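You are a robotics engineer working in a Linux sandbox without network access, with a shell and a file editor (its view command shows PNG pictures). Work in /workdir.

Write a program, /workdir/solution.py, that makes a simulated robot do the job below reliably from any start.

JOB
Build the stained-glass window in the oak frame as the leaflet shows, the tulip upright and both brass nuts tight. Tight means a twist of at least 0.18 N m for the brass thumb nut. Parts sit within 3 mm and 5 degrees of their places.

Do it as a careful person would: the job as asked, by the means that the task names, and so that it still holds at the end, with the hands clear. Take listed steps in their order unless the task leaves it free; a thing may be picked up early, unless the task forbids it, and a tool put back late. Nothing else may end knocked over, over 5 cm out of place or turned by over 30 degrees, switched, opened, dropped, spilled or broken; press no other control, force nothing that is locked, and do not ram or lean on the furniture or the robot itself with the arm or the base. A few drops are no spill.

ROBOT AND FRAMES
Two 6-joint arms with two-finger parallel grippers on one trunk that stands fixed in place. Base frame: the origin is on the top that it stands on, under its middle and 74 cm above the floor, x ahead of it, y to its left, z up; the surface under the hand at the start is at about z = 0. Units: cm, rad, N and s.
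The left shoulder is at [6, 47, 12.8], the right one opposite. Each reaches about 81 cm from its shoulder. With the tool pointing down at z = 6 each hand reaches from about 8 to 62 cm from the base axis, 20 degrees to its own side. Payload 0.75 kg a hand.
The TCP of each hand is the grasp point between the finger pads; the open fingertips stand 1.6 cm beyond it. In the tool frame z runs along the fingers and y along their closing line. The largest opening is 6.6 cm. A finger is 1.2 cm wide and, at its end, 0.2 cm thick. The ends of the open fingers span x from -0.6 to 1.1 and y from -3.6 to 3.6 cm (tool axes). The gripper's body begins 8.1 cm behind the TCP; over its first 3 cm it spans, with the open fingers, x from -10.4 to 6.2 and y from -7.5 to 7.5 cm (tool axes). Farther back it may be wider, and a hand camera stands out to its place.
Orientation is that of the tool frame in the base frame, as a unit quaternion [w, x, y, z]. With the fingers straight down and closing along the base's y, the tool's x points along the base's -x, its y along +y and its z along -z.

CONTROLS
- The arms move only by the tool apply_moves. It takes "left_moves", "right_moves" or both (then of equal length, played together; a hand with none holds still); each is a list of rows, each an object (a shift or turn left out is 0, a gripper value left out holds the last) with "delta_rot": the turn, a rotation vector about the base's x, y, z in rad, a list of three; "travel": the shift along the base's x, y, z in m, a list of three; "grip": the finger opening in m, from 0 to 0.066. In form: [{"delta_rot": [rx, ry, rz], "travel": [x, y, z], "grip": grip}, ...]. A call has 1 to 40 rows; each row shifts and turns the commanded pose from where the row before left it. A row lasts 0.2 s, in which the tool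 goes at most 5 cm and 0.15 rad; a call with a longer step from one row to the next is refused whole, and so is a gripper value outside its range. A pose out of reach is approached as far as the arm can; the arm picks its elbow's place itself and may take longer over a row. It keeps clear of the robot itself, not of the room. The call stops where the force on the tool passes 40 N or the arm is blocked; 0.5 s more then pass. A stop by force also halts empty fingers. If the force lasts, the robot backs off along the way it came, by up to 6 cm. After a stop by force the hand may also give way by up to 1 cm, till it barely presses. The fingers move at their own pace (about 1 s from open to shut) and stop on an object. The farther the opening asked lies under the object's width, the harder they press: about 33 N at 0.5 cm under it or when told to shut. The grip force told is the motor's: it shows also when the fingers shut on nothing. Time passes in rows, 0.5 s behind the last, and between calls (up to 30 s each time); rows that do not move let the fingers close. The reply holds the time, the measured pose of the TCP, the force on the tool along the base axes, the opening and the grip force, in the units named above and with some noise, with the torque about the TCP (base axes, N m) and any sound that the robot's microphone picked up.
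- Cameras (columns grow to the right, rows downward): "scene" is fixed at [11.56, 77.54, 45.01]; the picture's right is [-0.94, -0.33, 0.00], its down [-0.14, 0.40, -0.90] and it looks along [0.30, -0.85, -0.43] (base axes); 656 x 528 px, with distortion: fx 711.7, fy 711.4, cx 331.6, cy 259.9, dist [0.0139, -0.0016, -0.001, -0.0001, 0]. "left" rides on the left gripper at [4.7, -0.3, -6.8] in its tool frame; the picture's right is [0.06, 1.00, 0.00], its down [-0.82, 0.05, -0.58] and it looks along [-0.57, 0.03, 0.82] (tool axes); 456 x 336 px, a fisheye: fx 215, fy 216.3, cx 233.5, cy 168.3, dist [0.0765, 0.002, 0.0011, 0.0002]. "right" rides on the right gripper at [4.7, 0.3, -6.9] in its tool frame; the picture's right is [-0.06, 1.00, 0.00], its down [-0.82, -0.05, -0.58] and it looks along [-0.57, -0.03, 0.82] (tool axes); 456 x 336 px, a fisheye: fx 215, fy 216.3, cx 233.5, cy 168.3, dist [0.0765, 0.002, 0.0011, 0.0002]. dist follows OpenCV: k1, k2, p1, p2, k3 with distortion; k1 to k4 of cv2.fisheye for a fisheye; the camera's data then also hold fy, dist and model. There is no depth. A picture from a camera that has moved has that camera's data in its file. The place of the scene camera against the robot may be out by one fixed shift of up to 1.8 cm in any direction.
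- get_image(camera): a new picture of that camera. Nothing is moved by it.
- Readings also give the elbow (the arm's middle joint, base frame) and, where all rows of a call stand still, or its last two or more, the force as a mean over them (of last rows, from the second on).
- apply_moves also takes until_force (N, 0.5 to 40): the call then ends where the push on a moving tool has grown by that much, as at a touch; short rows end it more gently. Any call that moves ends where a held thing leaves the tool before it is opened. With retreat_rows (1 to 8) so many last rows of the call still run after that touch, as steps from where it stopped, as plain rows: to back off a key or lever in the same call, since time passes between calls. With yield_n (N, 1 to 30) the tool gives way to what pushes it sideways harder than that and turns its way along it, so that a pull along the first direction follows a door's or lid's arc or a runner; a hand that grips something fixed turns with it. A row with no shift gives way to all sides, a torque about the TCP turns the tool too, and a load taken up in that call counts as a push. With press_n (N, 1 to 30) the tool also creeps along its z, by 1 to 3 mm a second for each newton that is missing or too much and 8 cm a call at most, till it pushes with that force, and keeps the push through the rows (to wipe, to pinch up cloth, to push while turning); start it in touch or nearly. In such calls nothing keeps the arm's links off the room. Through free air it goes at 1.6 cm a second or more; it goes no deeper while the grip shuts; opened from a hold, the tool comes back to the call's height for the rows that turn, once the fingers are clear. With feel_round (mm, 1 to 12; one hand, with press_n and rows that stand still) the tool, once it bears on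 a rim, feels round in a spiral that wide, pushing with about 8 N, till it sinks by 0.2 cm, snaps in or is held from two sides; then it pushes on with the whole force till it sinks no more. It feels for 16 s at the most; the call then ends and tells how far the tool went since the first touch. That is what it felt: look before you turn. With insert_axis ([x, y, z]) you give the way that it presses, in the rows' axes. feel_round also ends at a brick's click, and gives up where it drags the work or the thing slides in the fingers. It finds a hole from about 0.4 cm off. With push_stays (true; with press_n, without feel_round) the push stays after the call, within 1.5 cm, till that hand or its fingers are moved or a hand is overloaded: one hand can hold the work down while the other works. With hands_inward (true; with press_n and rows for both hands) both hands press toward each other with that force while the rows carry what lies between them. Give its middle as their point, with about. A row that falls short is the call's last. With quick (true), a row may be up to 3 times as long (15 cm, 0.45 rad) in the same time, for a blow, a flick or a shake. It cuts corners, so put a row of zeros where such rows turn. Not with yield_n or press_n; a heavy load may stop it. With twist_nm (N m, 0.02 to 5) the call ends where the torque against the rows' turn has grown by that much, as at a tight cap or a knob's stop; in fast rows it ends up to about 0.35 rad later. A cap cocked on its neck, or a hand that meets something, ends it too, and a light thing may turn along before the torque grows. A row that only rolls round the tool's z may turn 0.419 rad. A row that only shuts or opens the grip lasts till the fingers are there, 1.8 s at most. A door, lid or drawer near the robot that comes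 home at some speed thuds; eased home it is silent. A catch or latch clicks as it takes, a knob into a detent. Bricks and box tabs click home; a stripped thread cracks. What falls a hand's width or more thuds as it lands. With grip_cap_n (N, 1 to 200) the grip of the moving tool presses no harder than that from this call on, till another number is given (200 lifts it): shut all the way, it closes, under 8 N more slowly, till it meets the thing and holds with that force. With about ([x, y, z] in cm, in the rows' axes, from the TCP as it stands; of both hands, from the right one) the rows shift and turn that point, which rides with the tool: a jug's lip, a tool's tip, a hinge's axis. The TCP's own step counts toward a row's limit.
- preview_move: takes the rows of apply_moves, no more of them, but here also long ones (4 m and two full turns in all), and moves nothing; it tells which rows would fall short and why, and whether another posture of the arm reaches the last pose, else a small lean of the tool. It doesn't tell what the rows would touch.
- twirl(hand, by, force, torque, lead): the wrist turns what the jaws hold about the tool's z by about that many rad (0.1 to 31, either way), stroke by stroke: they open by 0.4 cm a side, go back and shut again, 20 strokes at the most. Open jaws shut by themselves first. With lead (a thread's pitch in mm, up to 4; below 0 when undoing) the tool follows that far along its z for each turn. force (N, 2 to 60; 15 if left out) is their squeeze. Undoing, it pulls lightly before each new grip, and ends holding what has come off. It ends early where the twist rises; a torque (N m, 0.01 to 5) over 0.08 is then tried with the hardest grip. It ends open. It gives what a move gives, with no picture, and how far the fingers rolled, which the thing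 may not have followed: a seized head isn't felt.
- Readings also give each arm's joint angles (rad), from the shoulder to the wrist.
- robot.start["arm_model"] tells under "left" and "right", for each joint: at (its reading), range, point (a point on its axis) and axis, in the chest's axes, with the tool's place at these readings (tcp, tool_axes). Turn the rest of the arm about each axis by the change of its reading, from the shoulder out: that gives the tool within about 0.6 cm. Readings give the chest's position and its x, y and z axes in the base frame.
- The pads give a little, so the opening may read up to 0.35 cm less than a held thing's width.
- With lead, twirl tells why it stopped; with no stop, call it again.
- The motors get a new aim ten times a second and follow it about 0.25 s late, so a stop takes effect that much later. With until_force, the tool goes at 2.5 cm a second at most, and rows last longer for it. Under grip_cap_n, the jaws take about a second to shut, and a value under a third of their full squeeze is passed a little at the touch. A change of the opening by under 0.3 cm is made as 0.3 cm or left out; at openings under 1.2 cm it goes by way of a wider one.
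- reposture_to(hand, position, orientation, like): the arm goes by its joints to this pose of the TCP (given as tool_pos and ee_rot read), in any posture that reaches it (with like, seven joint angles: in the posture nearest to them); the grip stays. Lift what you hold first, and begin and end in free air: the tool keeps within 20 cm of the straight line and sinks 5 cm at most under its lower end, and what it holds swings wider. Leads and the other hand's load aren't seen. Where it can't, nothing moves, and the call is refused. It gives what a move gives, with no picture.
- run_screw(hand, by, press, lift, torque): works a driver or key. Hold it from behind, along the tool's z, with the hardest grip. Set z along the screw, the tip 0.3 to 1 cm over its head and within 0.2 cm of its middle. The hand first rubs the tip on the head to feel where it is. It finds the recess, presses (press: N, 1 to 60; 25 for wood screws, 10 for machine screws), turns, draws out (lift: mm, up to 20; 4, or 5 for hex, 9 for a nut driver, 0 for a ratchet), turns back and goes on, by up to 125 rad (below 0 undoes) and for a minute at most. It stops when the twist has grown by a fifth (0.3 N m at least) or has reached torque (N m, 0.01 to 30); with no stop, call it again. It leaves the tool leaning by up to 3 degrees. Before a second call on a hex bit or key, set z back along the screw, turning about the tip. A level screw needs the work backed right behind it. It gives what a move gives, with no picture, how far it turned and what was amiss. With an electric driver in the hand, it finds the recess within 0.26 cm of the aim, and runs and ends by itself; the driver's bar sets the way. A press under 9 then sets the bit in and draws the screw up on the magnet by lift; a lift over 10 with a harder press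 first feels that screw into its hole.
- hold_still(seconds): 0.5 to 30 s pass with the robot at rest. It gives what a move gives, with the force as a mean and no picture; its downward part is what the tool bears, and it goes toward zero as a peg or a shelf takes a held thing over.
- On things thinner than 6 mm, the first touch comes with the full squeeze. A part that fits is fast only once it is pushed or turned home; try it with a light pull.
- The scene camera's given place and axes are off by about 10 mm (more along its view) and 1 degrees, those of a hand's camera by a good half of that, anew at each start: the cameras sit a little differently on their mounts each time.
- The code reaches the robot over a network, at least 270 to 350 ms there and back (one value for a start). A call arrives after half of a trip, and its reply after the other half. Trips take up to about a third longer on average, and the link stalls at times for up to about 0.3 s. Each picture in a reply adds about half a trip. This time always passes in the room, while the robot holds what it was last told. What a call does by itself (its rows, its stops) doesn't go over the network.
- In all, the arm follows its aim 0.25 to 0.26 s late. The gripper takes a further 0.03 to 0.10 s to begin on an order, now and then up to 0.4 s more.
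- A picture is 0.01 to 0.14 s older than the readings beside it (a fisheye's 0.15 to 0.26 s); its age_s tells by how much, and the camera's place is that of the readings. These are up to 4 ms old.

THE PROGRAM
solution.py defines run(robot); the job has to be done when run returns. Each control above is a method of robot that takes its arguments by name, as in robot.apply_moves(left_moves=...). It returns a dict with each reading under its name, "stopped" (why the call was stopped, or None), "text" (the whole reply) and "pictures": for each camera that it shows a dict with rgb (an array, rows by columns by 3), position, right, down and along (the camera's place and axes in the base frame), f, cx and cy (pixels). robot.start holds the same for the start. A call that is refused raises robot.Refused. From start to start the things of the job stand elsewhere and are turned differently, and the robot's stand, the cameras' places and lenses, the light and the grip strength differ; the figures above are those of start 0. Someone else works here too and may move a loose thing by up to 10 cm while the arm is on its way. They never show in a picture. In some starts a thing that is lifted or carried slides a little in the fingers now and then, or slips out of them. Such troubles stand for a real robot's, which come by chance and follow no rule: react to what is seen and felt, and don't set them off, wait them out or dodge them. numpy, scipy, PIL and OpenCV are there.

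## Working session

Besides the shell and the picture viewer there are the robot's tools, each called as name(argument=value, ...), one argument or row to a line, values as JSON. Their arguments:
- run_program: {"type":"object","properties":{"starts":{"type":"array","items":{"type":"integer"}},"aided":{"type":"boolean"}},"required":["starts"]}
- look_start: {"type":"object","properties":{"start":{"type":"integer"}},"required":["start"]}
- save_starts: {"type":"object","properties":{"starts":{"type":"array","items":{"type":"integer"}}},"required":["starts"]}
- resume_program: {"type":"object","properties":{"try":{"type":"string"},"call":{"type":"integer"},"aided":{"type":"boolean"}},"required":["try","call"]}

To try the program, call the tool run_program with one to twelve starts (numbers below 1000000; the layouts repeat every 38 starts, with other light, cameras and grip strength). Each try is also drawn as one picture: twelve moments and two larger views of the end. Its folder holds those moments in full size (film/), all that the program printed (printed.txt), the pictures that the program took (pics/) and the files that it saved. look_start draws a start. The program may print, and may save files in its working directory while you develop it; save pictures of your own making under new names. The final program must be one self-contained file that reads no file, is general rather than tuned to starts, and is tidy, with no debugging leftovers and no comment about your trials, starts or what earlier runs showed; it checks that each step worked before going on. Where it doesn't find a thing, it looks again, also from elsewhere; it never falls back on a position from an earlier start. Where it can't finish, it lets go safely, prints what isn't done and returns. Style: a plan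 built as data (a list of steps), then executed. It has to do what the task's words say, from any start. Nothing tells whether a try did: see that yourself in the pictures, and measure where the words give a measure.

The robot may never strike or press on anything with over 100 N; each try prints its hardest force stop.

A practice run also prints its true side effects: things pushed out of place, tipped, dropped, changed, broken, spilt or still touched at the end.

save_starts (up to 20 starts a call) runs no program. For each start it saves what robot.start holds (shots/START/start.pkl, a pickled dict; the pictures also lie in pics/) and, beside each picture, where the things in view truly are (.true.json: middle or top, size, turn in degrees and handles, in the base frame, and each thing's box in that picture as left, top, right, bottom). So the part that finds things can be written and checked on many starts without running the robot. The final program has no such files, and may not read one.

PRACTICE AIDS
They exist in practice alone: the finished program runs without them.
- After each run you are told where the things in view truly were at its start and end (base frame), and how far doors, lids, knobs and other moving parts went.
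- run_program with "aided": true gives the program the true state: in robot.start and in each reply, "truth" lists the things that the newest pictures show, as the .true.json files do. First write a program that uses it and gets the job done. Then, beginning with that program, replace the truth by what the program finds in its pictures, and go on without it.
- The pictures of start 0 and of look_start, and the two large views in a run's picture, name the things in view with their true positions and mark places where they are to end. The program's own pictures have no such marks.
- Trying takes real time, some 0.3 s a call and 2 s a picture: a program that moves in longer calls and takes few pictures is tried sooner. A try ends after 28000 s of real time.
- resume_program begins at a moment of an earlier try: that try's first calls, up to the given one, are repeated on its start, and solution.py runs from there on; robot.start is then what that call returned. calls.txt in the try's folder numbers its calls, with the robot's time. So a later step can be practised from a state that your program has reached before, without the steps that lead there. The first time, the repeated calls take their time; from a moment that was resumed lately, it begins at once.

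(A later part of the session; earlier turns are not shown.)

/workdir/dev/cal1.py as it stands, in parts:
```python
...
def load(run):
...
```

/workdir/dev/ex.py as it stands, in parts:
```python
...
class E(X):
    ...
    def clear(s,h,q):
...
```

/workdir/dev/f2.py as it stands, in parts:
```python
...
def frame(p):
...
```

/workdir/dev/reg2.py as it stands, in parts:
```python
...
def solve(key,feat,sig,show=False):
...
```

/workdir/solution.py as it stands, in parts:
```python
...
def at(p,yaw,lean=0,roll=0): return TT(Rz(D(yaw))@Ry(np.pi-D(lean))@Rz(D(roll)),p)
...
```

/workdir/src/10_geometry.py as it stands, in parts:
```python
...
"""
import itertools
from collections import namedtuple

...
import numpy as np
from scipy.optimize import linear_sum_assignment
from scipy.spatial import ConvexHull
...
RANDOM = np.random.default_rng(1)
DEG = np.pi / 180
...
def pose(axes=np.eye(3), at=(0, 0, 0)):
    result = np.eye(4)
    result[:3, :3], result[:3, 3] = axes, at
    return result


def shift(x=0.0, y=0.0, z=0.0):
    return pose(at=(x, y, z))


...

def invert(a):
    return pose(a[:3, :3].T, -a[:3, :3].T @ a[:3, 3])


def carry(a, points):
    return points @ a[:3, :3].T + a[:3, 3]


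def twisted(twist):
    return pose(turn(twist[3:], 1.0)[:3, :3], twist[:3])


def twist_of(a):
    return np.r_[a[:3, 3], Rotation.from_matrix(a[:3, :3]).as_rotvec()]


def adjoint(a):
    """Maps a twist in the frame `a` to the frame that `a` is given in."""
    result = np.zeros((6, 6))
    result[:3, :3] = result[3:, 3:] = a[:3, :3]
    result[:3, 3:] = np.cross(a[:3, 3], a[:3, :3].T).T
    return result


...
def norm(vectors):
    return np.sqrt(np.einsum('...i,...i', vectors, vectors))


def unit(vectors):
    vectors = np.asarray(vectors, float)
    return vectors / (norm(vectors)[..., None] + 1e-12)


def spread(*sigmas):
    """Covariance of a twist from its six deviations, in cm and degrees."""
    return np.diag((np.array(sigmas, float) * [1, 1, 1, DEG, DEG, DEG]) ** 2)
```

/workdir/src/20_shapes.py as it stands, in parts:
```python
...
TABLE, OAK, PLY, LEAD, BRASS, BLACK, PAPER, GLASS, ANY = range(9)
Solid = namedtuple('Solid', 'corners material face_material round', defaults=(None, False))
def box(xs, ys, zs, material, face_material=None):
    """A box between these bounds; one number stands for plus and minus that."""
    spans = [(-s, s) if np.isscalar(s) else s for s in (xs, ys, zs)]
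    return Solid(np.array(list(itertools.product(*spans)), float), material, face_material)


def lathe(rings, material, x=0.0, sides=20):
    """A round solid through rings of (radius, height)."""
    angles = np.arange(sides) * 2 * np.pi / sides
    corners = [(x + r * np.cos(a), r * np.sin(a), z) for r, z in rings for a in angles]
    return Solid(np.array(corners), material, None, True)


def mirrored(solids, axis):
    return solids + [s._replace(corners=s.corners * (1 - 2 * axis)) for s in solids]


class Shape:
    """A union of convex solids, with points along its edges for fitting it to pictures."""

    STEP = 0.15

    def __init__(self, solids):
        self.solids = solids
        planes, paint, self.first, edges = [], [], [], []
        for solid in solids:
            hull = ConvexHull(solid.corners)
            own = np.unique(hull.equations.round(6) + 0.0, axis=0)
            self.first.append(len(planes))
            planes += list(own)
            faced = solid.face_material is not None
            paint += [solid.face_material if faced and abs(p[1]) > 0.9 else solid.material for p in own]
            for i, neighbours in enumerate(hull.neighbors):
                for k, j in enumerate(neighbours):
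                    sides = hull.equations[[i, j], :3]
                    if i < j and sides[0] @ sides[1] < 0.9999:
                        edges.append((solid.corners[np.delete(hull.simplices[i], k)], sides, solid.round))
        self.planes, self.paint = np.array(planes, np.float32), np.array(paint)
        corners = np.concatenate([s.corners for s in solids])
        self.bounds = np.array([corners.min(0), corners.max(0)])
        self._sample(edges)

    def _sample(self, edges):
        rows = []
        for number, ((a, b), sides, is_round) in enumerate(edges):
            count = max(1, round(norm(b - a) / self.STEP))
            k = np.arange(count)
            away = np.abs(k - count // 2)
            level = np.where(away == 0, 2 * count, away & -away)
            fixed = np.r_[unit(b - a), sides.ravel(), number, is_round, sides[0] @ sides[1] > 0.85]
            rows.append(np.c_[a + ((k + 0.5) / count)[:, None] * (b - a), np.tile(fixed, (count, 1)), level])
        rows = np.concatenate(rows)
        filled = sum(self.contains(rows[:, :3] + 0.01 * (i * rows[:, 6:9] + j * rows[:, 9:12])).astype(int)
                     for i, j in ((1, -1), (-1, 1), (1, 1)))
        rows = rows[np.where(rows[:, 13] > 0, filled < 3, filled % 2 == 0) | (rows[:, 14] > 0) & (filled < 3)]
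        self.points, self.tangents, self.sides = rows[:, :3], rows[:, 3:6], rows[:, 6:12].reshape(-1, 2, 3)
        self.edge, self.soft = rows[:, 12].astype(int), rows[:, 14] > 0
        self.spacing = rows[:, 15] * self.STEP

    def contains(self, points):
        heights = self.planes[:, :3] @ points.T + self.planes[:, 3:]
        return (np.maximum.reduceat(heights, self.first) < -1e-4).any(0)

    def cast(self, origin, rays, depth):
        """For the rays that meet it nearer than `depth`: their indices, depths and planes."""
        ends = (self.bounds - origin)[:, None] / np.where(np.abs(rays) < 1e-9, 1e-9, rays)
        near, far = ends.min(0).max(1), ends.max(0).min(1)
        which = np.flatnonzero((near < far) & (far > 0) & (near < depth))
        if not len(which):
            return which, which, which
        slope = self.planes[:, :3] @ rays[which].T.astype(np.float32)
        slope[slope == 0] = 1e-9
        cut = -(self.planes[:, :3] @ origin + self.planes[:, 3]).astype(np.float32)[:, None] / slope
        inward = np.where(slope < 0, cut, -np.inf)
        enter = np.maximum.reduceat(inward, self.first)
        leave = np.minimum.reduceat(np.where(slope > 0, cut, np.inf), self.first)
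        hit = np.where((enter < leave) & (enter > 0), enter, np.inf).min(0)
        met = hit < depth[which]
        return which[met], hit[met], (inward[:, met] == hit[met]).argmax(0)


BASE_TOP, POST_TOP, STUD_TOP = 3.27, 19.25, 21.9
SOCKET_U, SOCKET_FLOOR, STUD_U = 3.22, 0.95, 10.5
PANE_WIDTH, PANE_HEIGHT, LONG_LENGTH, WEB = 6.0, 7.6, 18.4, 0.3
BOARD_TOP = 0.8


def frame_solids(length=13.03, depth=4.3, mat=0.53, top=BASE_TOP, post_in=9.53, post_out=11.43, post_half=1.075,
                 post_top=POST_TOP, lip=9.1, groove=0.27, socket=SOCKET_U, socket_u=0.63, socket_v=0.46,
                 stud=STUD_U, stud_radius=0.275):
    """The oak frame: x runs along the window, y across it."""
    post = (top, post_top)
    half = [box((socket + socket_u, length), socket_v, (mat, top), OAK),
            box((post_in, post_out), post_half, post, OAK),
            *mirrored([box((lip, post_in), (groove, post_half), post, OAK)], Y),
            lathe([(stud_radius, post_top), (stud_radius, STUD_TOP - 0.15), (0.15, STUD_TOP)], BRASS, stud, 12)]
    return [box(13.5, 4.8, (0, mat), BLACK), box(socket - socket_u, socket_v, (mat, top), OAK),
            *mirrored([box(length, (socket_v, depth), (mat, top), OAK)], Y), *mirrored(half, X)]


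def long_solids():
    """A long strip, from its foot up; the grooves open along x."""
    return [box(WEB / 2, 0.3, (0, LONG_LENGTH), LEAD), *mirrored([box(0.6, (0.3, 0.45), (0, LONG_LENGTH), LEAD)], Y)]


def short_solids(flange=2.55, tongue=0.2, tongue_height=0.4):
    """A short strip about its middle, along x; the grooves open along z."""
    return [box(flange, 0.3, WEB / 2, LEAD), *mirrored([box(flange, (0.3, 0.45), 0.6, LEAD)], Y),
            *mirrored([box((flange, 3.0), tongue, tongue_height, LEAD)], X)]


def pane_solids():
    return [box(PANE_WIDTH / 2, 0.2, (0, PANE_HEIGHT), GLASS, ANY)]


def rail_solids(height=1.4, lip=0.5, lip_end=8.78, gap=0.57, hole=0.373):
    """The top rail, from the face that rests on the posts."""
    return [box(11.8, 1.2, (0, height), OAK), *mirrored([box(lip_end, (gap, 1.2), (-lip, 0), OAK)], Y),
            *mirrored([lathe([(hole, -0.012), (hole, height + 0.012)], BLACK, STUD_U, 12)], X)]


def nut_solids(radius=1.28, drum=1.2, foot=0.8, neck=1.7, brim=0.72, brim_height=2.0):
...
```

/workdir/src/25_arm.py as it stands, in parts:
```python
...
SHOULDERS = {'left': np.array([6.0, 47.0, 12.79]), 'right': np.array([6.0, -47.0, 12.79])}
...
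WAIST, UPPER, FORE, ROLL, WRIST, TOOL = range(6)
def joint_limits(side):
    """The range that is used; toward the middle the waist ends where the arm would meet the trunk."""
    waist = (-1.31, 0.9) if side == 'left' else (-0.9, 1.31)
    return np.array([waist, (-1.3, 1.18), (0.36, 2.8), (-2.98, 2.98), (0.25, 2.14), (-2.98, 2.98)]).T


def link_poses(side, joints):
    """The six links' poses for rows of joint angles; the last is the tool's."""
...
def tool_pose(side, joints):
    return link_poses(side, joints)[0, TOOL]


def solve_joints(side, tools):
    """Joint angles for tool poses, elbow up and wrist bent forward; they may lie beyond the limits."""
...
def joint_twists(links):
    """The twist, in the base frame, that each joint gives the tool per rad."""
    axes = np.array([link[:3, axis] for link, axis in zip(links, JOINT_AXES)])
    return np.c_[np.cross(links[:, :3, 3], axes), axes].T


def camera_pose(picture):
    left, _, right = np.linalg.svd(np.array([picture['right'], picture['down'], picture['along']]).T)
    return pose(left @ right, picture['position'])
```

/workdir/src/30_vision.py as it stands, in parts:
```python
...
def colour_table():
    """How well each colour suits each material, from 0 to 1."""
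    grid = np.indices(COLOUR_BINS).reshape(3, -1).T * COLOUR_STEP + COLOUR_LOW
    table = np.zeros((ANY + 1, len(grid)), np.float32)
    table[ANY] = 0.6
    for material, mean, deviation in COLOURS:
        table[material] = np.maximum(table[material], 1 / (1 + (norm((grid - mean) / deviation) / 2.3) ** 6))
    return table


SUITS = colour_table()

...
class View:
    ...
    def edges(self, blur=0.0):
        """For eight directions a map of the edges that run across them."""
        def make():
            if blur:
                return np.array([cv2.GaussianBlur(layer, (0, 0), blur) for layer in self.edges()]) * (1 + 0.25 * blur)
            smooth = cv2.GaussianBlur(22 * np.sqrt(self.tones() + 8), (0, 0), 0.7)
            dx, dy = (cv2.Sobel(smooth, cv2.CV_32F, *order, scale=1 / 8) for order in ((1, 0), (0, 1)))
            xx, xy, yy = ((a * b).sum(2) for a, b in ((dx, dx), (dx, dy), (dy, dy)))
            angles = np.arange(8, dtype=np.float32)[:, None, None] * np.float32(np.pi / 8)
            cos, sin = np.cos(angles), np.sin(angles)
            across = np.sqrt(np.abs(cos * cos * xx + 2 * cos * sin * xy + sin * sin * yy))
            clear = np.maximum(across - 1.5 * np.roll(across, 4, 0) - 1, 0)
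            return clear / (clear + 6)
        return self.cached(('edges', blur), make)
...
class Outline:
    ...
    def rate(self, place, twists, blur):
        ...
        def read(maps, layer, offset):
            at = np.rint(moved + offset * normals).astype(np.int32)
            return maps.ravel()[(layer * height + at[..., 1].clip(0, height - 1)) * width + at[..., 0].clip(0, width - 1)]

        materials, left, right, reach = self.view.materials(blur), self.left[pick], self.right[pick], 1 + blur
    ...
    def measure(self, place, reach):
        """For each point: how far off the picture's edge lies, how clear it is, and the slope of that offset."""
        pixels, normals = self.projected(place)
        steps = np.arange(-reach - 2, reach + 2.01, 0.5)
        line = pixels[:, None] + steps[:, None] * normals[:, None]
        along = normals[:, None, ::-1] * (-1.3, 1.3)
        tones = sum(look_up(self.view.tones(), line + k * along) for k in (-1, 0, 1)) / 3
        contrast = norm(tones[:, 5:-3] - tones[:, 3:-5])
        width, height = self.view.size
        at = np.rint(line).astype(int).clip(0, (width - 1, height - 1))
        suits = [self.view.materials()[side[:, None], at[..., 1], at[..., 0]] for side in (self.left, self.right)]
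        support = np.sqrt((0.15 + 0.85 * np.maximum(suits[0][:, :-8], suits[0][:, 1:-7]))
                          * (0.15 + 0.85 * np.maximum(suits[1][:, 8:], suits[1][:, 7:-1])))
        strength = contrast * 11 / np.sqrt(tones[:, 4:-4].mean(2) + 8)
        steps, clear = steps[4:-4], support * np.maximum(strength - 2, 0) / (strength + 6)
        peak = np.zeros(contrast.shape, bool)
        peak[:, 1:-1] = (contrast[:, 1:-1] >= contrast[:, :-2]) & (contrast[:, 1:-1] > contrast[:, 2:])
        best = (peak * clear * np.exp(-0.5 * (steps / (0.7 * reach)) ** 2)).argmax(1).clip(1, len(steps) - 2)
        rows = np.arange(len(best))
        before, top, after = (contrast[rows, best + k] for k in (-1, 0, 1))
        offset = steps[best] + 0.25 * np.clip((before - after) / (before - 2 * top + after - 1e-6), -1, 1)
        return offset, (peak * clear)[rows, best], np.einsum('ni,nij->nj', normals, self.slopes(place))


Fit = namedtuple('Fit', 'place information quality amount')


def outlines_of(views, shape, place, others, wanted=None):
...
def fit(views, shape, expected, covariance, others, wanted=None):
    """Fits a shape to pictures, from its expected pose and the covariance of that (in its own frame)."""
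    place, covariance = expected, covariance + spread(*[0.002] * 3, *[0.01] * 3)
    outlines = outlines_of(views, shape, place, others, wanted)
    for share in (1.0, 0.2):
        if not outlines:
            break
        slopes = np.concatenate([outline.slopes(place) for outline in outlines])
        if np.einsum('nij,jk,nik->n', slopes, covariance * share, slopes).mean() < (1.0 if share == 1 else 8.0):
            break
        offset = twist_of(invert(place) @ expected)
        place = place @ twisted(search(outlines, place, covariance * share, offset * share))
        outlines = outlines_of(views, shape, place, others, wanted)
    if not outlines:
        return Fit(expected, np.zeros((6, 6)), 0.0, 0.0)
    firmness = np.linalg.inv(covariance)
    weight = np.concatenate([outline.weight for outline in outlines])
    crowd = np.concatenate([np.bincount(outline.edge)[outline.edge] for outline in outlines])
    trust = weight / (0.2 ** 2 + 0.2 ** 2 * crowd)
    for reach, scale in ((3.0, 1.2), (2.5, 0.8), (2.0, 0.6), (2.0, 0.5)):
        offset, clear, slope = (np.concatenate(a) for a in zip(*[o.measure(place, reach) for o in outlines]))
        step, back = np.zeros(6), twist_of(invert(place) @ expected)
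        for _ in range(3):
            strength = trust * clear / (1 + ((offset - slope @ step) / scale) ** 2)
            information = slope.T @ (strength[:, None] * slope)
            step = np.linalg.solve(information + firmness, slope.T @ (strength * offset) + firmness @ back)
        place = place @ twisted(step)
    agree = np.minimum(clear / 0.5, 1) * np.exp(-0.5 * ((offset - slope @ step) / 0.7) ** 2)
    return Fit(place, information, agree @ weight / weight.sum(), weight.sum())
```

View /workdir/tmp/s.png

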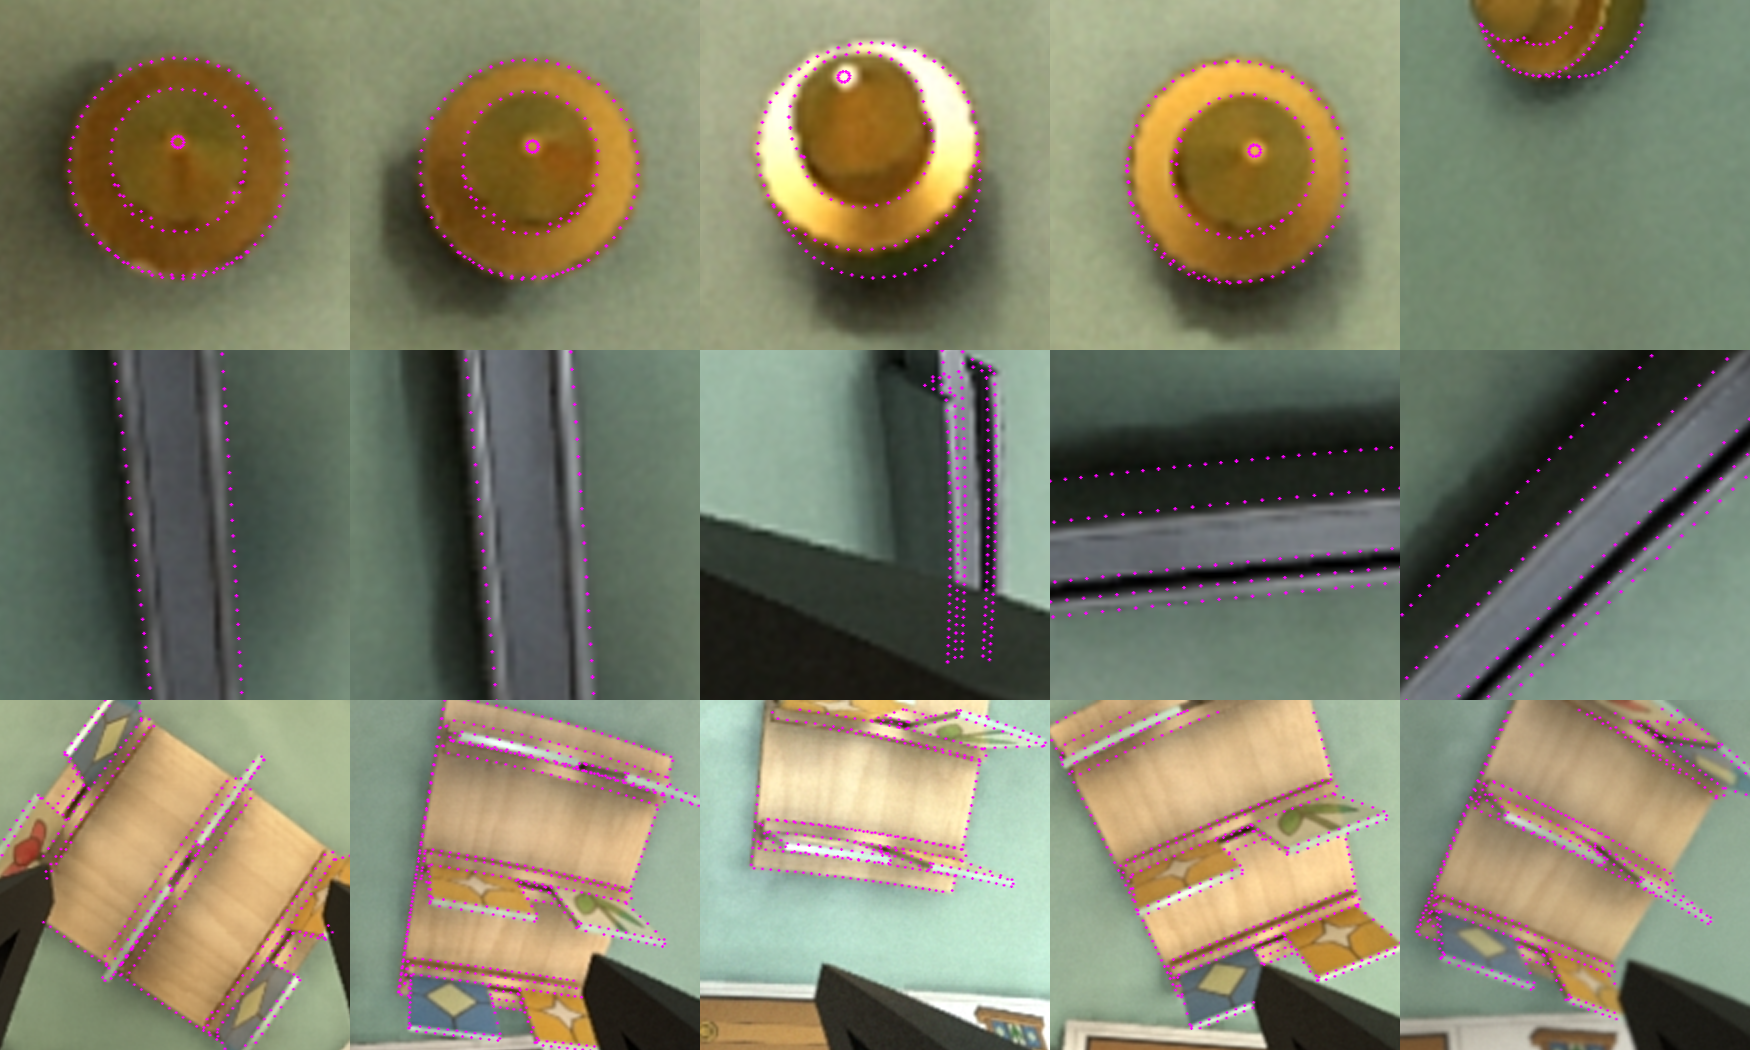

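```bash
cd /workdir; python3 - <<'EOF'
s=open('src/20_shapes.py').read()
i=s.index("class Shape:");j=s.index("    def cast(self")
s=s[:i]+'''class Shape:
    """A union of convex solids, with points along its edges for fitting it and for keeping clear of it."""

    def __init__(self, solids, step=0.15):
        planes, paint, self.first, edges = [], [], [], []
        for solid in solids:
            hull = ConvexHull(solid.corners)
            own = np.unique(hull.equations.round(6) + 0.0, axis=0)
            self.first.append(len(planes))
            planes += list(own)
            faced = solid.face_material is not None
            paint += [solid.face_material if faced and abs(p[1]) > 0.9 else solid.material for p in own]
            for i, neighbours in enumerate(hull.neighbors):
                for k, j in enumerate(neighbours):
                    sides = hull.equations[[i, j], :3]
                    if i < j and sides[0] @ sides[1] < 0.9999:
                        edges.append((solid.corners[np.delete(hull.simplices[i], k)], sides, solid.round))
        self.solids, self.planes, self.paint = solids, np.array(planes, np.float32), np.array(paint)
        self.corners = np.unique(np.concatenate([s.corners for s in solids]), axis=0)
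        self.bounds = np.array([self.corners.min(0), self.corners.max(0)])
        self.middle, self.half = self.bounds.mean(0), np.ptp(self.bounds, axis=0) / 2
        self._sample(edges, step)
        self.rim = np.r_[self.corners, self.points[self.spacing >= 4 * step]]

    def _sample(self, edges, step):
        rows = []
        for number, ((a, b), sides, is_round) in enumerate(edges):
            count = max(1, round(norm(b - a) / step))
            k = np.arange(count)
            away = np.abs(k - count // 2)
            level = np.where(away == 0, 2 * count, away & -away)
            fixed = np.r_[unit(b - a), sides.ravel(), number, is_round, sides[0] @ sides[1] > 0.85]
            rows.append(np.c_[a + ((k + 0.5) / count)[:, None] * (b - a), np.tile(fixed, (count, 1)), level])
        rows = np.concatenate(rows)
        filled = sum((self.distance(rows[:, :3] + 0.01 * (i * rows[:, 6:9] + j * rows[:, 9:12])) < -1e-4).astype(int)
                     for i, j in ((1, -1), (-1, 1), (1, 1)))
        rows = rows[np.where(rows[:, 13] > 0, filled < 3, filled % 2 == 0) | (rows[:, 14] > 0) & (filled < 3)]
        self.points, self.tangents, self.sides = rows[:, :3], rows[:, 3:6], rows[:, 6:12].reshape(-1, 2, 3)
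        self.edge, self.soft, self.spacing = rows[:, 12].astype(int), rows[:, 14] > 0, rows[:, 15] * step

    def rough_distance(self, points):
        return norm(np.maximum(np.abs(points - self.middle) - self.half, 0))

    def distance(self, points):
        """How far points lie outside it; near an edge somewhat less than that."""
        heights = self.planes[:, :3] @ points.T.astype(np.float32) + self.planes[:, 3:]
        return np.min([part.max(0) for part in np.split(heights, self.first[1:])], 0)

    def gaps(self, points, cap, radii=0.0):
        """For each row of points, or of balls, the least distance from it, up to `cap`."""
        rough = self.rough_distance(points)
        near = rough - radii < cap
        if near.any():
            rough[near] = np.maximum(self.distance(points[near]), np.where(rough[near] > 0, rough[near], -np.inf))
        return np.minimum((rough - radii).min(1), cap)

'''+s[j:]
i=s.index("BASE_TOP, POST_TOP")
s=s[:i]+'''BASE_TOP, POST_TOP, STUD_TOP = 3.27, 19.25, 21.9
SOCKET_U, SOCKET_FLOOR, STUD_U = 3.22, 0.8, 10.5
PANE_WIDTH, PANE_HEIGHT, LONG_LENGTH, WEB = 6.0, 7.6, 18.4, 0.3
RAIL_HEIGHT, RAIL_LIP, BOARD_TOP = 1.4, 0.5, 0.8
RACK_PLACES = tuple(itertools.product((-4.3, 4.3), (-8.5, 0.0, 8.5)))
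HOLDER_PLACES = ((-5.22, 10.26), (0.7, 10.26))
FINGERTIP, WIDEST = 1.6, 6.6


def frame_solids():
    """The oak frame: x runs along the window, y across it."""
    base, post = (0.53, BASE_TOP), (BASE_TOP, POST_TOP)
    half = [box((SOCKET_U + 0.63, 13.03), 0.46, base, OAK), box((9.53, 11.43), 1.075, post, OAK),
            *mirrored([box((9.1, 9.53), (0.27, 1.075), post, OAK)], Y),
            lathe([(0.275, POST_TOP), (0.275, STUD_TOP - 0.15), (0.15, STUD_TOP)], BRASS, STUD_U, 12)]
    return [box(13.5, 4.8, (0, base[0]), BLACK), box(SOCKET_U - 0.63, 0.46, base, OAK),
            *mirrored([box(13.03, (0.46, 4.3), base, OAK)], Y), *mirrored(half, X)]


def long_solids():
    """A long strip, from its foot up; the grooves open along x."""
    return [box(WEB / 2, 0.3, (0, LONG_LENGTH), LEAD), *mirrored([box(0.6, (0.3, 0.45), (0, LONG_LENGTH), LEAD)], Y)]


def short_solids():
    """A short strip about its middle, along x; the grooves open along z."""
    return [box(2.51, 0.3, WEB / 2, LEAD), *mirrored([box(2.51, (0.3, 0.45), 0.6, LEAD)], Y),
            *mirrored([box((2.51, 3.0), 0.185, 0.3, LEAD)], X)]


def pane_solids():
    return [box(PANE_WIDTH / 2, 0.2, (0, PANE_HEIGHT), GLASS, ANY)]


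def rail_solids():
    """The top rail, from the face that rests on the posts."""
    return [box(11.8, 1.2, (0, RAIL_HEIGHT), OAK), *mirrored([box(8.78, (0.57, 1.2), (-RAIL_LIP, 0), OAK)], Y),
            *mirrored([lathe([(0.373, -0.012), (0.373, RAIL_HEIGHT + 0.012)], BLACK, STUD_U, 12)], X)]


def nut_solids():
    return [lathe([(1.28, 0), (1.28, 1.22)], BRASS), lathe([(0.79, 1.22), (0.4, 1.75)], BRASS, sides=12),
            lathe([(0.4, 1.75), (0.75, 2.05), (0.08, 3.0)], BRASS, sides=12)]


def rack_solids():
    """The pane rack: three slots along x."""
    ribs = [box(7.65, (row + side * 0.25, row + side * 1.03), (BOARD_TOP, 2.0), PLY)
            for _, row in RACK_PLACES[:3] for side in (-1, 1)]
    return [box(8.0, 11.0, (0, BOARD_TOP), PLY)] + ribs


def board_solids():
    """The strip board with the block that holds the long strips."""
    ribs = [box((-6.0, -1.05), (y - 0.19, y + 0.19), (BOARD_TOP, 2.0), PLY) for y in (-10.03, -5.52, -1.01)]
    return [box(8.0, 12.5, (0, BOARD_TOP), PLY), box((-7.52, 2.98), (8.52, 12.0), (BOARD_TOP, 3.8), PLY)] + ribs


def leaflet_solids():
    """The leaflet leans back from its foot at -y."""
    side = ((-9.6, 0), (-9.3, 0), (9.4, 26.5), (9.7, 26.3))
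    return [Solid(np.array([(x, y, z) for x in (-21, 21) for y, z in side], float), PAPER)]


def finger_solids(opening):
    """The two fingers in the tool's axes: for each the blade and its root."""
    tip = [(x, y, 1.53) for x in (-0.145, 0.86) for y in (0.06, 0.23)]
    waist = [(x, y, -2.47) for x in (-1.56, 1.65) for y in (0.44, 2.02)]
    root = [(x, y, z) for x, z, inner in ((-3.1, -6.8, 0.85), (3.1, -6.8, 0.5), (2.9, -3.9, 0.4)) for y in (inner, 2.9)]
    return mirrored([Solid(np.array(part) + Y * opening / 2, BLACK) for part in (tip + waist, waist + root)], Y)


@functools.lru_cache(40)
def finger_shape(opening):
    return Shape(finger_solids(opening))


@functools.lru_cache(40)
def hand_shape(opening):
    """The whole gripper, its body a little too large, for keeping clear."""
    tip = [(x, y, FINGERTIP) for x in (-0.3, 0.97) for y in (0.0, 0.25)]
    waist = [(x, y, -2.5) for x in (-1.9, 1.9) for y in (0.25, 2.1)]
    root = [(x, y, z) for x, z in ((-3.2, -7), (3.2, -7), (3.1, -3.9), (-2.9, -4.4)) for y in (0.35, 3.0)]
    fingers = [Solid(np.array(part) + Y * opening / 2, BLACK) for part in (tip + waist, waist + root)]
    bracket = ((-10.2, -8.6), (-11.5, -11.4), (-7.5, -15.5), (-3.5, -17.5), (-3.5, -12.5), (-7.5, -8.9))
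    return Shape(mirrored(fingers, Y) + [
        box(3.4, 7.8, (-10.3, -6.7), BLACK), box((3.4, 6.5), 1.6, (-9.6, -6.4), BLACK),
        box((-4.1, 3.0), 3.5, (-17.5, -10.3), BLACK),
        Solid(np.array([(x, y, z) for x, z in bracket for y in (-3.3, 3.3)]), BLACK)], 0.5)
'''
open('src/20_shapes.py','w').write(s)
s=open('src/10_geometry.py').read()
s=s.replace("import itertools\n","import functools\nimport itertools\n")
s=s.replace('''def invert(a):
    return pose(a[:3, :3].T, -a[:3, :3].T @ a[:3, 3])


def carry(a, points):
    return points @ a[:3, :3].T + a[:3, 3]
''','''def poses(axes, at):
    """Many poses, from rows of axes and of places."""
    result = np.tile(np.eye(4), (len(at), 1, 1))
    result[:, :3, :3], result[:, :3, 3] = axes, at
    return result


def invert(a):
    result = a.copy()
    result[..., :3, :3] = a[..., :3, :3].swapaxes(-1, -2)
    result[..., :3, 3:] = -result[..., :3, :3] @ a[..., :3, 3:]
    return result


def carry(a, points):
    """Points moved by a pose; by many poses, a row of points for each."""
    return points @ a[..., :3, :3].swapaxes(-1, -2) + (a[:3, 3] if a.ndim == 2 else a[:, None, :3, 3])
''')
open('src/10_geometry.py','w').write(s)
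s=open('src/30_vision.py').read()
s=s.replace("    return table\n\n\nSUITS","    return (255 * table).astype(np.uint8)\n\n\nSUITS").replace('from 0 to 1."""','from 0 to 255."""')
s=s.replace("""                return np.array([cv2.GaussianBlur(layer, (0, 0), blur) for layer in self.edges()]) * (1 + 0.25 * blur)
""","""                return np.array([cv2.convertScaleAbs(cv2.GaussianBlur(layer, (0, 0), blur), alpha=1 + 0.25 * blur)
                                 for layer in self.edges()])
""")
s=s.replace("return clear / (clear + 6)","return (255 * clear / (clear + 6)).astype(np.uint8)")
s=s.replace("""            return maps.ravel()[(layer * height + at[..., 1].clip(0, height - 1)) * width + at[..., 0].clip(0, width - 1)]
""","""            index = (layer * height + at[..., 1].clip(0, height - 1)) * width + at[..., 0].clip(0, width - 1)
            return maps.ravel()[index] * np.float32(1 / 255)
""")
s=s.replace("at[..., 1], at[..., 0]] for side in (self.left, self.right)]","at[..., 1], at[..., 0]] / 255 for side in (self.left, self.right)]")
open('src/30_vision.py','w').write(s)
EOF
cat > src/40_world.py <<'EOF'


# ---------------------------------------------------------------- what is known

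class Body:
    """Something with a pose against its parent, or against the base, and six places in the filter."""

    def __init__(self, slot, kind=None):
        self.slot, self.kind, self.parent, self.place = slot, kind, None, np.eye(4)
        self.name, self.built = kind and kind.name, False

    def world(self):
        return self.parent.world() @ self.place if self.parent else self.place

    def middle(self):
        return carry(self.world(), self.kind.shape.middle)

    def slope(self, size):
        """The twist, in the base frame, that each entry of the filter gives it."""
        result = self.parent.slope(size) if self.parent else np.zeros((6, size))
        result[:, self.slot] += adjoint(self.world())
        return result

    def correct(self, step):
        self.place = self.place @ twisted(step[self.slot])


class Arm(Body):
    """An arm. Its joints are off their readings by fixed amounts; `place` is the rest of the tool's error."""

    OFFSET_DOUBT = np.diag((np.array([0.6, 0.4, 0.4, 2.3, 2.0, 2.3]) * DEG) ** 2)
    REST_DOUBT = spread(0.13, 0.13, 0.13, 0.2, 0.2, 0.2)

    def __init__(self, world, side, start):
        super().__init__(world.allot(self.REST_DOUBT))
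        self.side, self.offset_slot, self.offsets = side, world.allot(self.OFFSET_DOUBT), np.zeros(6)
        self.joints = solve_joints(side, tool_reading(side, start))
        self.command, self.opening = self.joints.copy(), start[side + '_grip_width']
        self.mount = invert(tool_reading(side, start)) @ camera_pose(start['pictures'][side])
        self.camera = Body(world.allot(spread(0.55, 0.55, 0.55, 0.5, 0.5, 0.5)))
        self.camera.parent, self.camera.place = self, self.mount
        self.load, self.table, self.other = None, None, None

    def tool_at(self, joints):
        return tool_pose(self.side, joints + self.offsets) @ self.place

    def joints_for(self, tools):
        """The readings at which the tool truly has these poses."""
        return solve_joints(self.side, tools @ invert(self.place)) - self.offsets

    def world(self):
        return self.tool_at(self.joints)

    def slope(self, size):
        result = super().slope(size)
        result[:, self.offset_slot] = joint_twists(link_poses(self.side, self.joints + self.offsets)[0])
        return result

    def correct(self, step):
        super().correct(step)
        self.offsets = self.offsets + step[self.offset_slot]

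    def shapes(self, joints=None):
        """Its links and its hand, for the other arm to see and to keep clear of."""
        links = link_poses(self.side, (self.joints if joints is None else joints) + self.offsets)[0]
        return [(UPPER_SHAPE, links[UPPER]), (FORE_SHAPE, links[FORE]),
                (hand_shape(round(self.opening, 1)), links[TOOL] @ self.place)]


class World:
    """The arms and the things, with one covariance over the errors of them all."""

    def __init__(self, start):
        self.covariance, self.things = np.zeros((0, 0)), []
        self.arms = left, right = [Arm(self, side, start) for side in SHOULDERS]
        left.other, right.other = right, left
        self.room = room_shapes(unseen=True)

    def allot(self, covariance):
        self.covariance = block_diag(self.covariance, covariance)
        return slice(len(self.covariance) - 6, len(self.covariance))

    def add(self, kind, parent, place, covariance):
        thing = Body(self.allot(covariance), kind)
        thing.parent, thing.place = parent, place
        self.things.append(thing)
        return thing

    def reset(self, thing, parent, place, covariance):
        """Sets a pose anew, forgetting what was known of it."""
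        thing.parent, thing.place = parent, place
        self.covariance[thing.slot], self.covariance[:, thing.slot] = 0, 0
        self.loosen(thing, covariance)

    def loosen(self, body, covariance):
        self.covariance[body.slot, body.slot] += covariance

    def slope(self, body, against=None):
        """How the filter's entries move a body against another, as a twist in its own frame."""
        size = len(self.covariance)
        return adjoint(invert(body.world())) @ (body.slope(size) - (against.slope(size) if against else 0))

    def doubt(self, body, against=None):
        slope = self.slope(body, against)
        return slope @ self.covariance @ slope.T

    def attach(self, thing, parent):
        """Gives a thing another parent where it is."""
        change = np.eye(len(self.covariance))
        change[thing.slot] = self.slope(thing, parent)
        self.covariance = change @ self.covariance @ change.T
        thing.place, thing.parent = (invert(parent.world()) if parent else np.eye(4)) @ thing.world(), parent

    def arm_moved(self, arm, joints):
        """Takes a new reading; the farther the arm went, the less its last error tells."""
        way = norm(joints - arm.joints)
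        kept = np.exp(-way / 6 - (way / 0.8) ** 2)
        arm.joints, arm.place = joints, twisted(kept * twist_of(arm.place))
        self.covariance[arm.slot] *= kept
        self.covariance[:, arm.slot] *= kept
        self.loosen(arm, (1 - kept ** 2) * arm.REST_DOUBT)

    def learn(self, body, against, seen):
        """Takes in a fit of a body that was seen from another."""
        slope, ones = self.slope(body, against), np.eye(6)
        link = self.covariance @ slope.T
        doubt = slope @ link + LEAST_DOUBT
        measured = (ones + seen.information @ doubt) @ np.linalg.solve(doubt, twist_of(invert(body.world()) @ seen.place))
        weight = np.linalg.inv(ones + seen.information @ (doubt + MODEL_DOUBT))
        step = link @ weight @ measured
        self.covariance = self.covariance - link @ weight @ seen.information @ link.T
        self.covariance = (self.covariance + self.covariance.T) / 2
        for part in self.things + self.arms + [arm.camera for arm in self.arms]:
            part.correct(step)

    def shapes(self, without=()):
        return [(thing.kind.shape, thing.world()) for thing in self.things if thing not in without]

    def obstacles(self, arm, without=()):
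        return self.room + self.shapes((arm.load, *without)) + arm.other.shapes()
EOF
cat > src/45_clear.py <<'EOF'


# ---------------------------------------------------------------- keeping clear

UPPER_SHAPE = Shape([box(3.0, 4.5, (0, 25), BLACK), box((-3.0, 9.0), 6.5, (25, 33.5), BLACK)], 1.0)
FORE_SHAPE = Shape([box(3.2, 4.8, (-3, 20), BLACK), box(3.5, 3.8, (20, 33.5), BLACK)], 1.0)
ARM_BALLS = ((UPPER, [(0, 0, 17), (1.5, -3.3, 29.5), (1.5, 3.3, 29.5)], 5.2),
             (FORE, [(0, 0, z) for z in range(0, 31, 5)], 5.6))
ARM_RADII = np.concatenate([[radius] * len(centres) for _, centres, radius in ARM_BALLS])
HAND_BALL, HAND_RADIUS = np.array([[-1.5, 0, -8.0]]), 12.5


def room_shapes(side_wall=-60.0, front_wall=66.0, neighbour=42.0, unseen=False):
    """The table, the walls, the trunk and the next kit; with `unseen`, also all that may stand on the table."""
    solids = [box(200, 200, (-50, 0), TABLE), box(200, (side_wall - 50, side_wall), 200, ANY),
              box((front_wall, front_wall + 50), 200, 200, ANY), box((20, 80), (neighbour, 90), (0, 17), ANY)]
    if unseen:
        solids += [box((12, 80), (-35, 45), (0, 22.5), ANY), box((48, 80), (-15, 45), (0, 27), ANY)]
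    trunk = [(lathe([(5.5, 0), (5.5, 90)], BLACK, sides=12), np.eye(4))]
    trunk += [(lathe([(10.5, 0), (10.5, 8), (8.5, 16)], BLACK, sides=12), shift(*at[:2])) for at in SHOULDERS.values()]
    return [(Shape([solid], 20.0), np.eye(4)) for solid in solids] + [(Shape([s], 1.0), at) for s, at in trunk]


def separation(moving, places, fixed, cap):
    """The gap between two shapes, for many poses of the first in the frame of the second."""
    gaps = fixed.gaps(carry(places, moving.corners), cap)
    centres = carry(places, moving.middle[None])[:, 0]
    reach = np.ptp(centres, axis=0) / 2 + norm(moving.half) + cap
    rim = fixed.rim[(np.abs(fixed.rim - (centres.min(0) + centres.max(0)) / 2) < reach).all(1)]
    return np.minimum(gaps, moving.gaps(carry(invert(places), rim), cap)) if len(rim) else gaps


def shape_clearance(moving, places, obstacles, cap):
    """The gap between a shape and the obstacles, for many poses of it, up to `cap`."""
    gaps, centres = np.full(len(places), float(cap)), carry(places, moving.middle[None])[:, 0]
    for shape, place in obstacles:
        back = invert(place)
        near = (shape.rough_distance(carry(back, centres)) < norm(moving.half) + cap) & (gaps > -0.3)
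        if near.any():
            gaps[near] = np.minimum(gaps[near], separation(moving, back @ places[near], shape, cap))
    return gaps


def clearance(arm, joints, obstacles, opening=None, load=None, cap=3.0):
    """The gap between an arm and the obstacles for rows of readings; `load` is a shape and its pose in the hand."""
    links = link_poses(arm.side, joints + arm.offsets)
    balls = np.concatenate([carry(links[:, link], np.array(centres, float)) for link, centres, _ in ARM_BALLS], 1)
    tools, hand = links[:, TOOL] @ arm.place, hand_shape(round(arm.opening if opening is None else opening, 1))
    gaps = shape_clearance(hand, tools, obstacles, cap)
    if load:
        gaps = np.minimum(gaps, shape_clearance(load[0], tools @ load[1], obstacles, cap))
    for shape, place in obstacles:
        if norm(place[:2, 3] - SHOULDERS[arm.side][:2]) > 0.01:
            gaps = np.minimum(gaps, shape.gaps(carry(invert(place), balls), cap, ARM_RADII))
    return gaps


JOINT_REACH = np.array([50.0, 45.0, 40.0, 22.0, 24.0, 12.0])


def way_between(a, b):
    """Roughly how far, in cm, the hand goes between two sets of joint angles."""
    return norm((a - b) * JOINT_REACH)


def find_path(arm, goal, obstacles, load=None, margin=2.5):
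    """Joint angles that lead from the arm's posture to the goal, clear of the obstacles; or None."""
    ends = np.array([arm.joints, goal])
    end_gaps = clearance(arm, ends, obstacles, load=load, cap=margin)
    low, high = joint_limits(arm.side)

    def free_part(a, b):
        """The points from a toward b, as far as they are clear."""
        points = np.linspace(a, b, int(way_between(a, b) / 2.0) + 2)[1:]
        need = np.minimum(margin, (end_gaps - 0.2 + 0.12 * way_between(points[:, None], ends)).min(1))
        for first in range(0, len(points), 24):
            part = slice(first, first + 24)
            blocked = clearance(arm, points[part], obstacles, load=load, cap=margin) < need[part] - 1e-6
            if blocked.any():
                return points[:first + blocked.argmax()], False
        return points, True

    def grow(tree, toward):
        nearest = min(tree, key=lambda branch: way_between(branch[-1], toward))
        points, whole = free_part(nearest[-1], toward)
        if len(points) > 1 or whole:
            tree += [nearest + [point] for point in points[::-1][0 if whole else 1::8][::-1]]
        return whole

    def straighten(path):
        for _ in range(10):
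            dense = np.concatenate([np.linspace(a, b, 4, endpoint=False) for a, b in zip(path, path[1:])] + [path[-1:]])
            i, j = np.sort(RANDOM.integers(len(dense), size=2))
            if j // 4 > i // 4 and j % 4 + (j // 4 - i // 4 - 1) and free_part(dense[i], dense[j])[1]:
                path = path[:(i + 3) // 4] + [dense[i], dense[j]] + path[j // 4 + 1:]
        return path

    if free_part(*ends)[1]:
        return list(ends)
    trees = [[ends[0]]], [[ends[1]]]
    for attempt in range(150):
        side, wide = attempt % 2, min(0.1 + attempt / 60, 1.0)
        sample = ends[side] + RANDOM.uniform(0, wide) * (ends[1 - side] - ends[side])
        sample += RANDOM.uniform(0.1, 0.9) * np.array([0, -0.8, 0, 0, -0.2, 0]) + RANDOM.normal(0, 0.7 * wide, 6)
        count = len(trees[side])
        grow(trees[side], sample.clip(low, high))
        if len(trees[side]) > count and grow(trees[1 - side], trees[side][-1][-1]):
            return straighten(trees[0][-1] + trees[1][-1][-2::-1])
    return None
EOF
python3 - <<'EOF'
s=open('/workdir/src/10_geometry.py').read()
s=s.replace("from scipy.optimize","from scipy.linalg import block_diag\nfrom scipy.optimize")
open('/workdir/src/10_geometry.py','w').write(s)
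s=open('/workdir/src/25_arm.py').read()
s=s.replace("def camera_pose(picture):",'''def tool_reading(side, reply):
    return pose(Rotation.from_quat(np.roll(reply[side + '_ee_rot'], -1)).as_matrix(), reply[side + '_tool_pos'])


def camera_pose(picture):''')
open('/workdir/src/25_arm.py','w').write(s)
s=open('/workdir/src/30_vision.py').read()
s=s.replace("Fit = namedtuple('Fit', 'place information quality amount')","""Fit = namedtuple('Fit', 'place information quality amount')
LEAST_DOUBT = spread(*[0.002] * 3, *[0.01] * 3)
MODEL_DOUBT = spread(*[0.012] * 3, *[0.03] * 3)""").replace("covariance + spread(*[0.002] * 3, *[0.01] * 3)","covariance + LEAST_DOUBT")
open('/workdir/src/30_vision.py','w').write(s)
EOF
sed -i '/^HAND_BALL/d' src/45_clear.py; cd dev; python3 -c "
from core import *
t=time.time();hand_shape(3.);print(time.time()-t);t=time.time();room_shapes();print(time.time()-t)
F=Shape(frame_solids());print(len(F.rim),len(F.corners),len(F.planes),len(hand_shape(3.).corners),len(hand_shape(3.).planes))"
grep -h -m3 -i "blocked\|out of reach" ../runs/008_start13/printed.txt ../runs/009*/printed.txt | cut -c1-400 | head; python3 -c "
import pickle;L=pickle.load(open('/workdir/runs/008_start13/log.pkl','rb'));print(L[8]['read']['text']);print({k:v for k,v in L[8]['pic'].items() if k!='rgb'})"
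```

```text
0.015811920166015625
0.02759385108947754
1332 152 124 68 62
STOP stopped in row 7 (right hand): the arm was blocked (upper arm on something outside); the commanded pose is now the measured one
STOP stopped in row 10 (right hand): the arm was blocked (upper arm on something outside); the commanded pose is now the measured one
STOP stopped in row 24 (right hand): the arm was blocked (upper arm on something outside); the commanded pose is now the measured one
time: 33.5
left_tool_pos: [36.16, 1.26, 28.42]
left_ee_rot: [-0.413, -0.089, 0.856, -0.298]
left_ft_force: [-1.5, 1.3, -0.9]
left_wrist_torque: [-0.02, -0.04, 0.18]
left_grip_width: 6.6
left_grip_force: 0.2
left_joint angles: [0.667, 0.902, 0.0, 0.284, 1.148, 1.897, 1.318]
left_elbow: [27.39, 30.09, 26.68]
left hand out of reach, approached as far as the arm can: row 3 (row 3: the arm is stretched; short by 1.0 cm and 0.035 rad)
right_tool_pos: [29.93, -42.11, 31.47]
right_ee_rot: [0.143, -0.147, 0.978, 0.03]
right_ft_force: [1.3, 0.7, 0.2]
right_wrist_torque: [0.03, 0.01, 0.02]
right_grip_width: 6.6
right_grip_force: 0.0
right_joint angles: [0.154, -0.527, 0.0, 1.798, 0.058, 1.583, -0.134]
right_elbow: [-3.8, -48.52, 41.7]
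left joints allow a turn about the tool's z of: [4.363, -1.745]
chest position: [0.01, 0.01, 12.81]
chest axes: [[1.0, 0.0, 0.0], [0.0, 1.0, 0.0], [0.0, 0.0, 1.0]]
{'position': array([37.87,  5.34, 34.95]), 'right': array([-0.4351,  0.8114, -0.3902]), 'down': array([ 0.8815,  0.2954, -0.3686]), 'along': array([-0.1838, -0.5043, -0.8437]), 'f': 215.0, 'cx': 233.5, 'cy': 168.3, 'fy': 216.3, 'dist': array([0.0765, 0.002 , 0.0011, 0.0002]), 'model': 'fisheye', 'age_s': 0.197}
```

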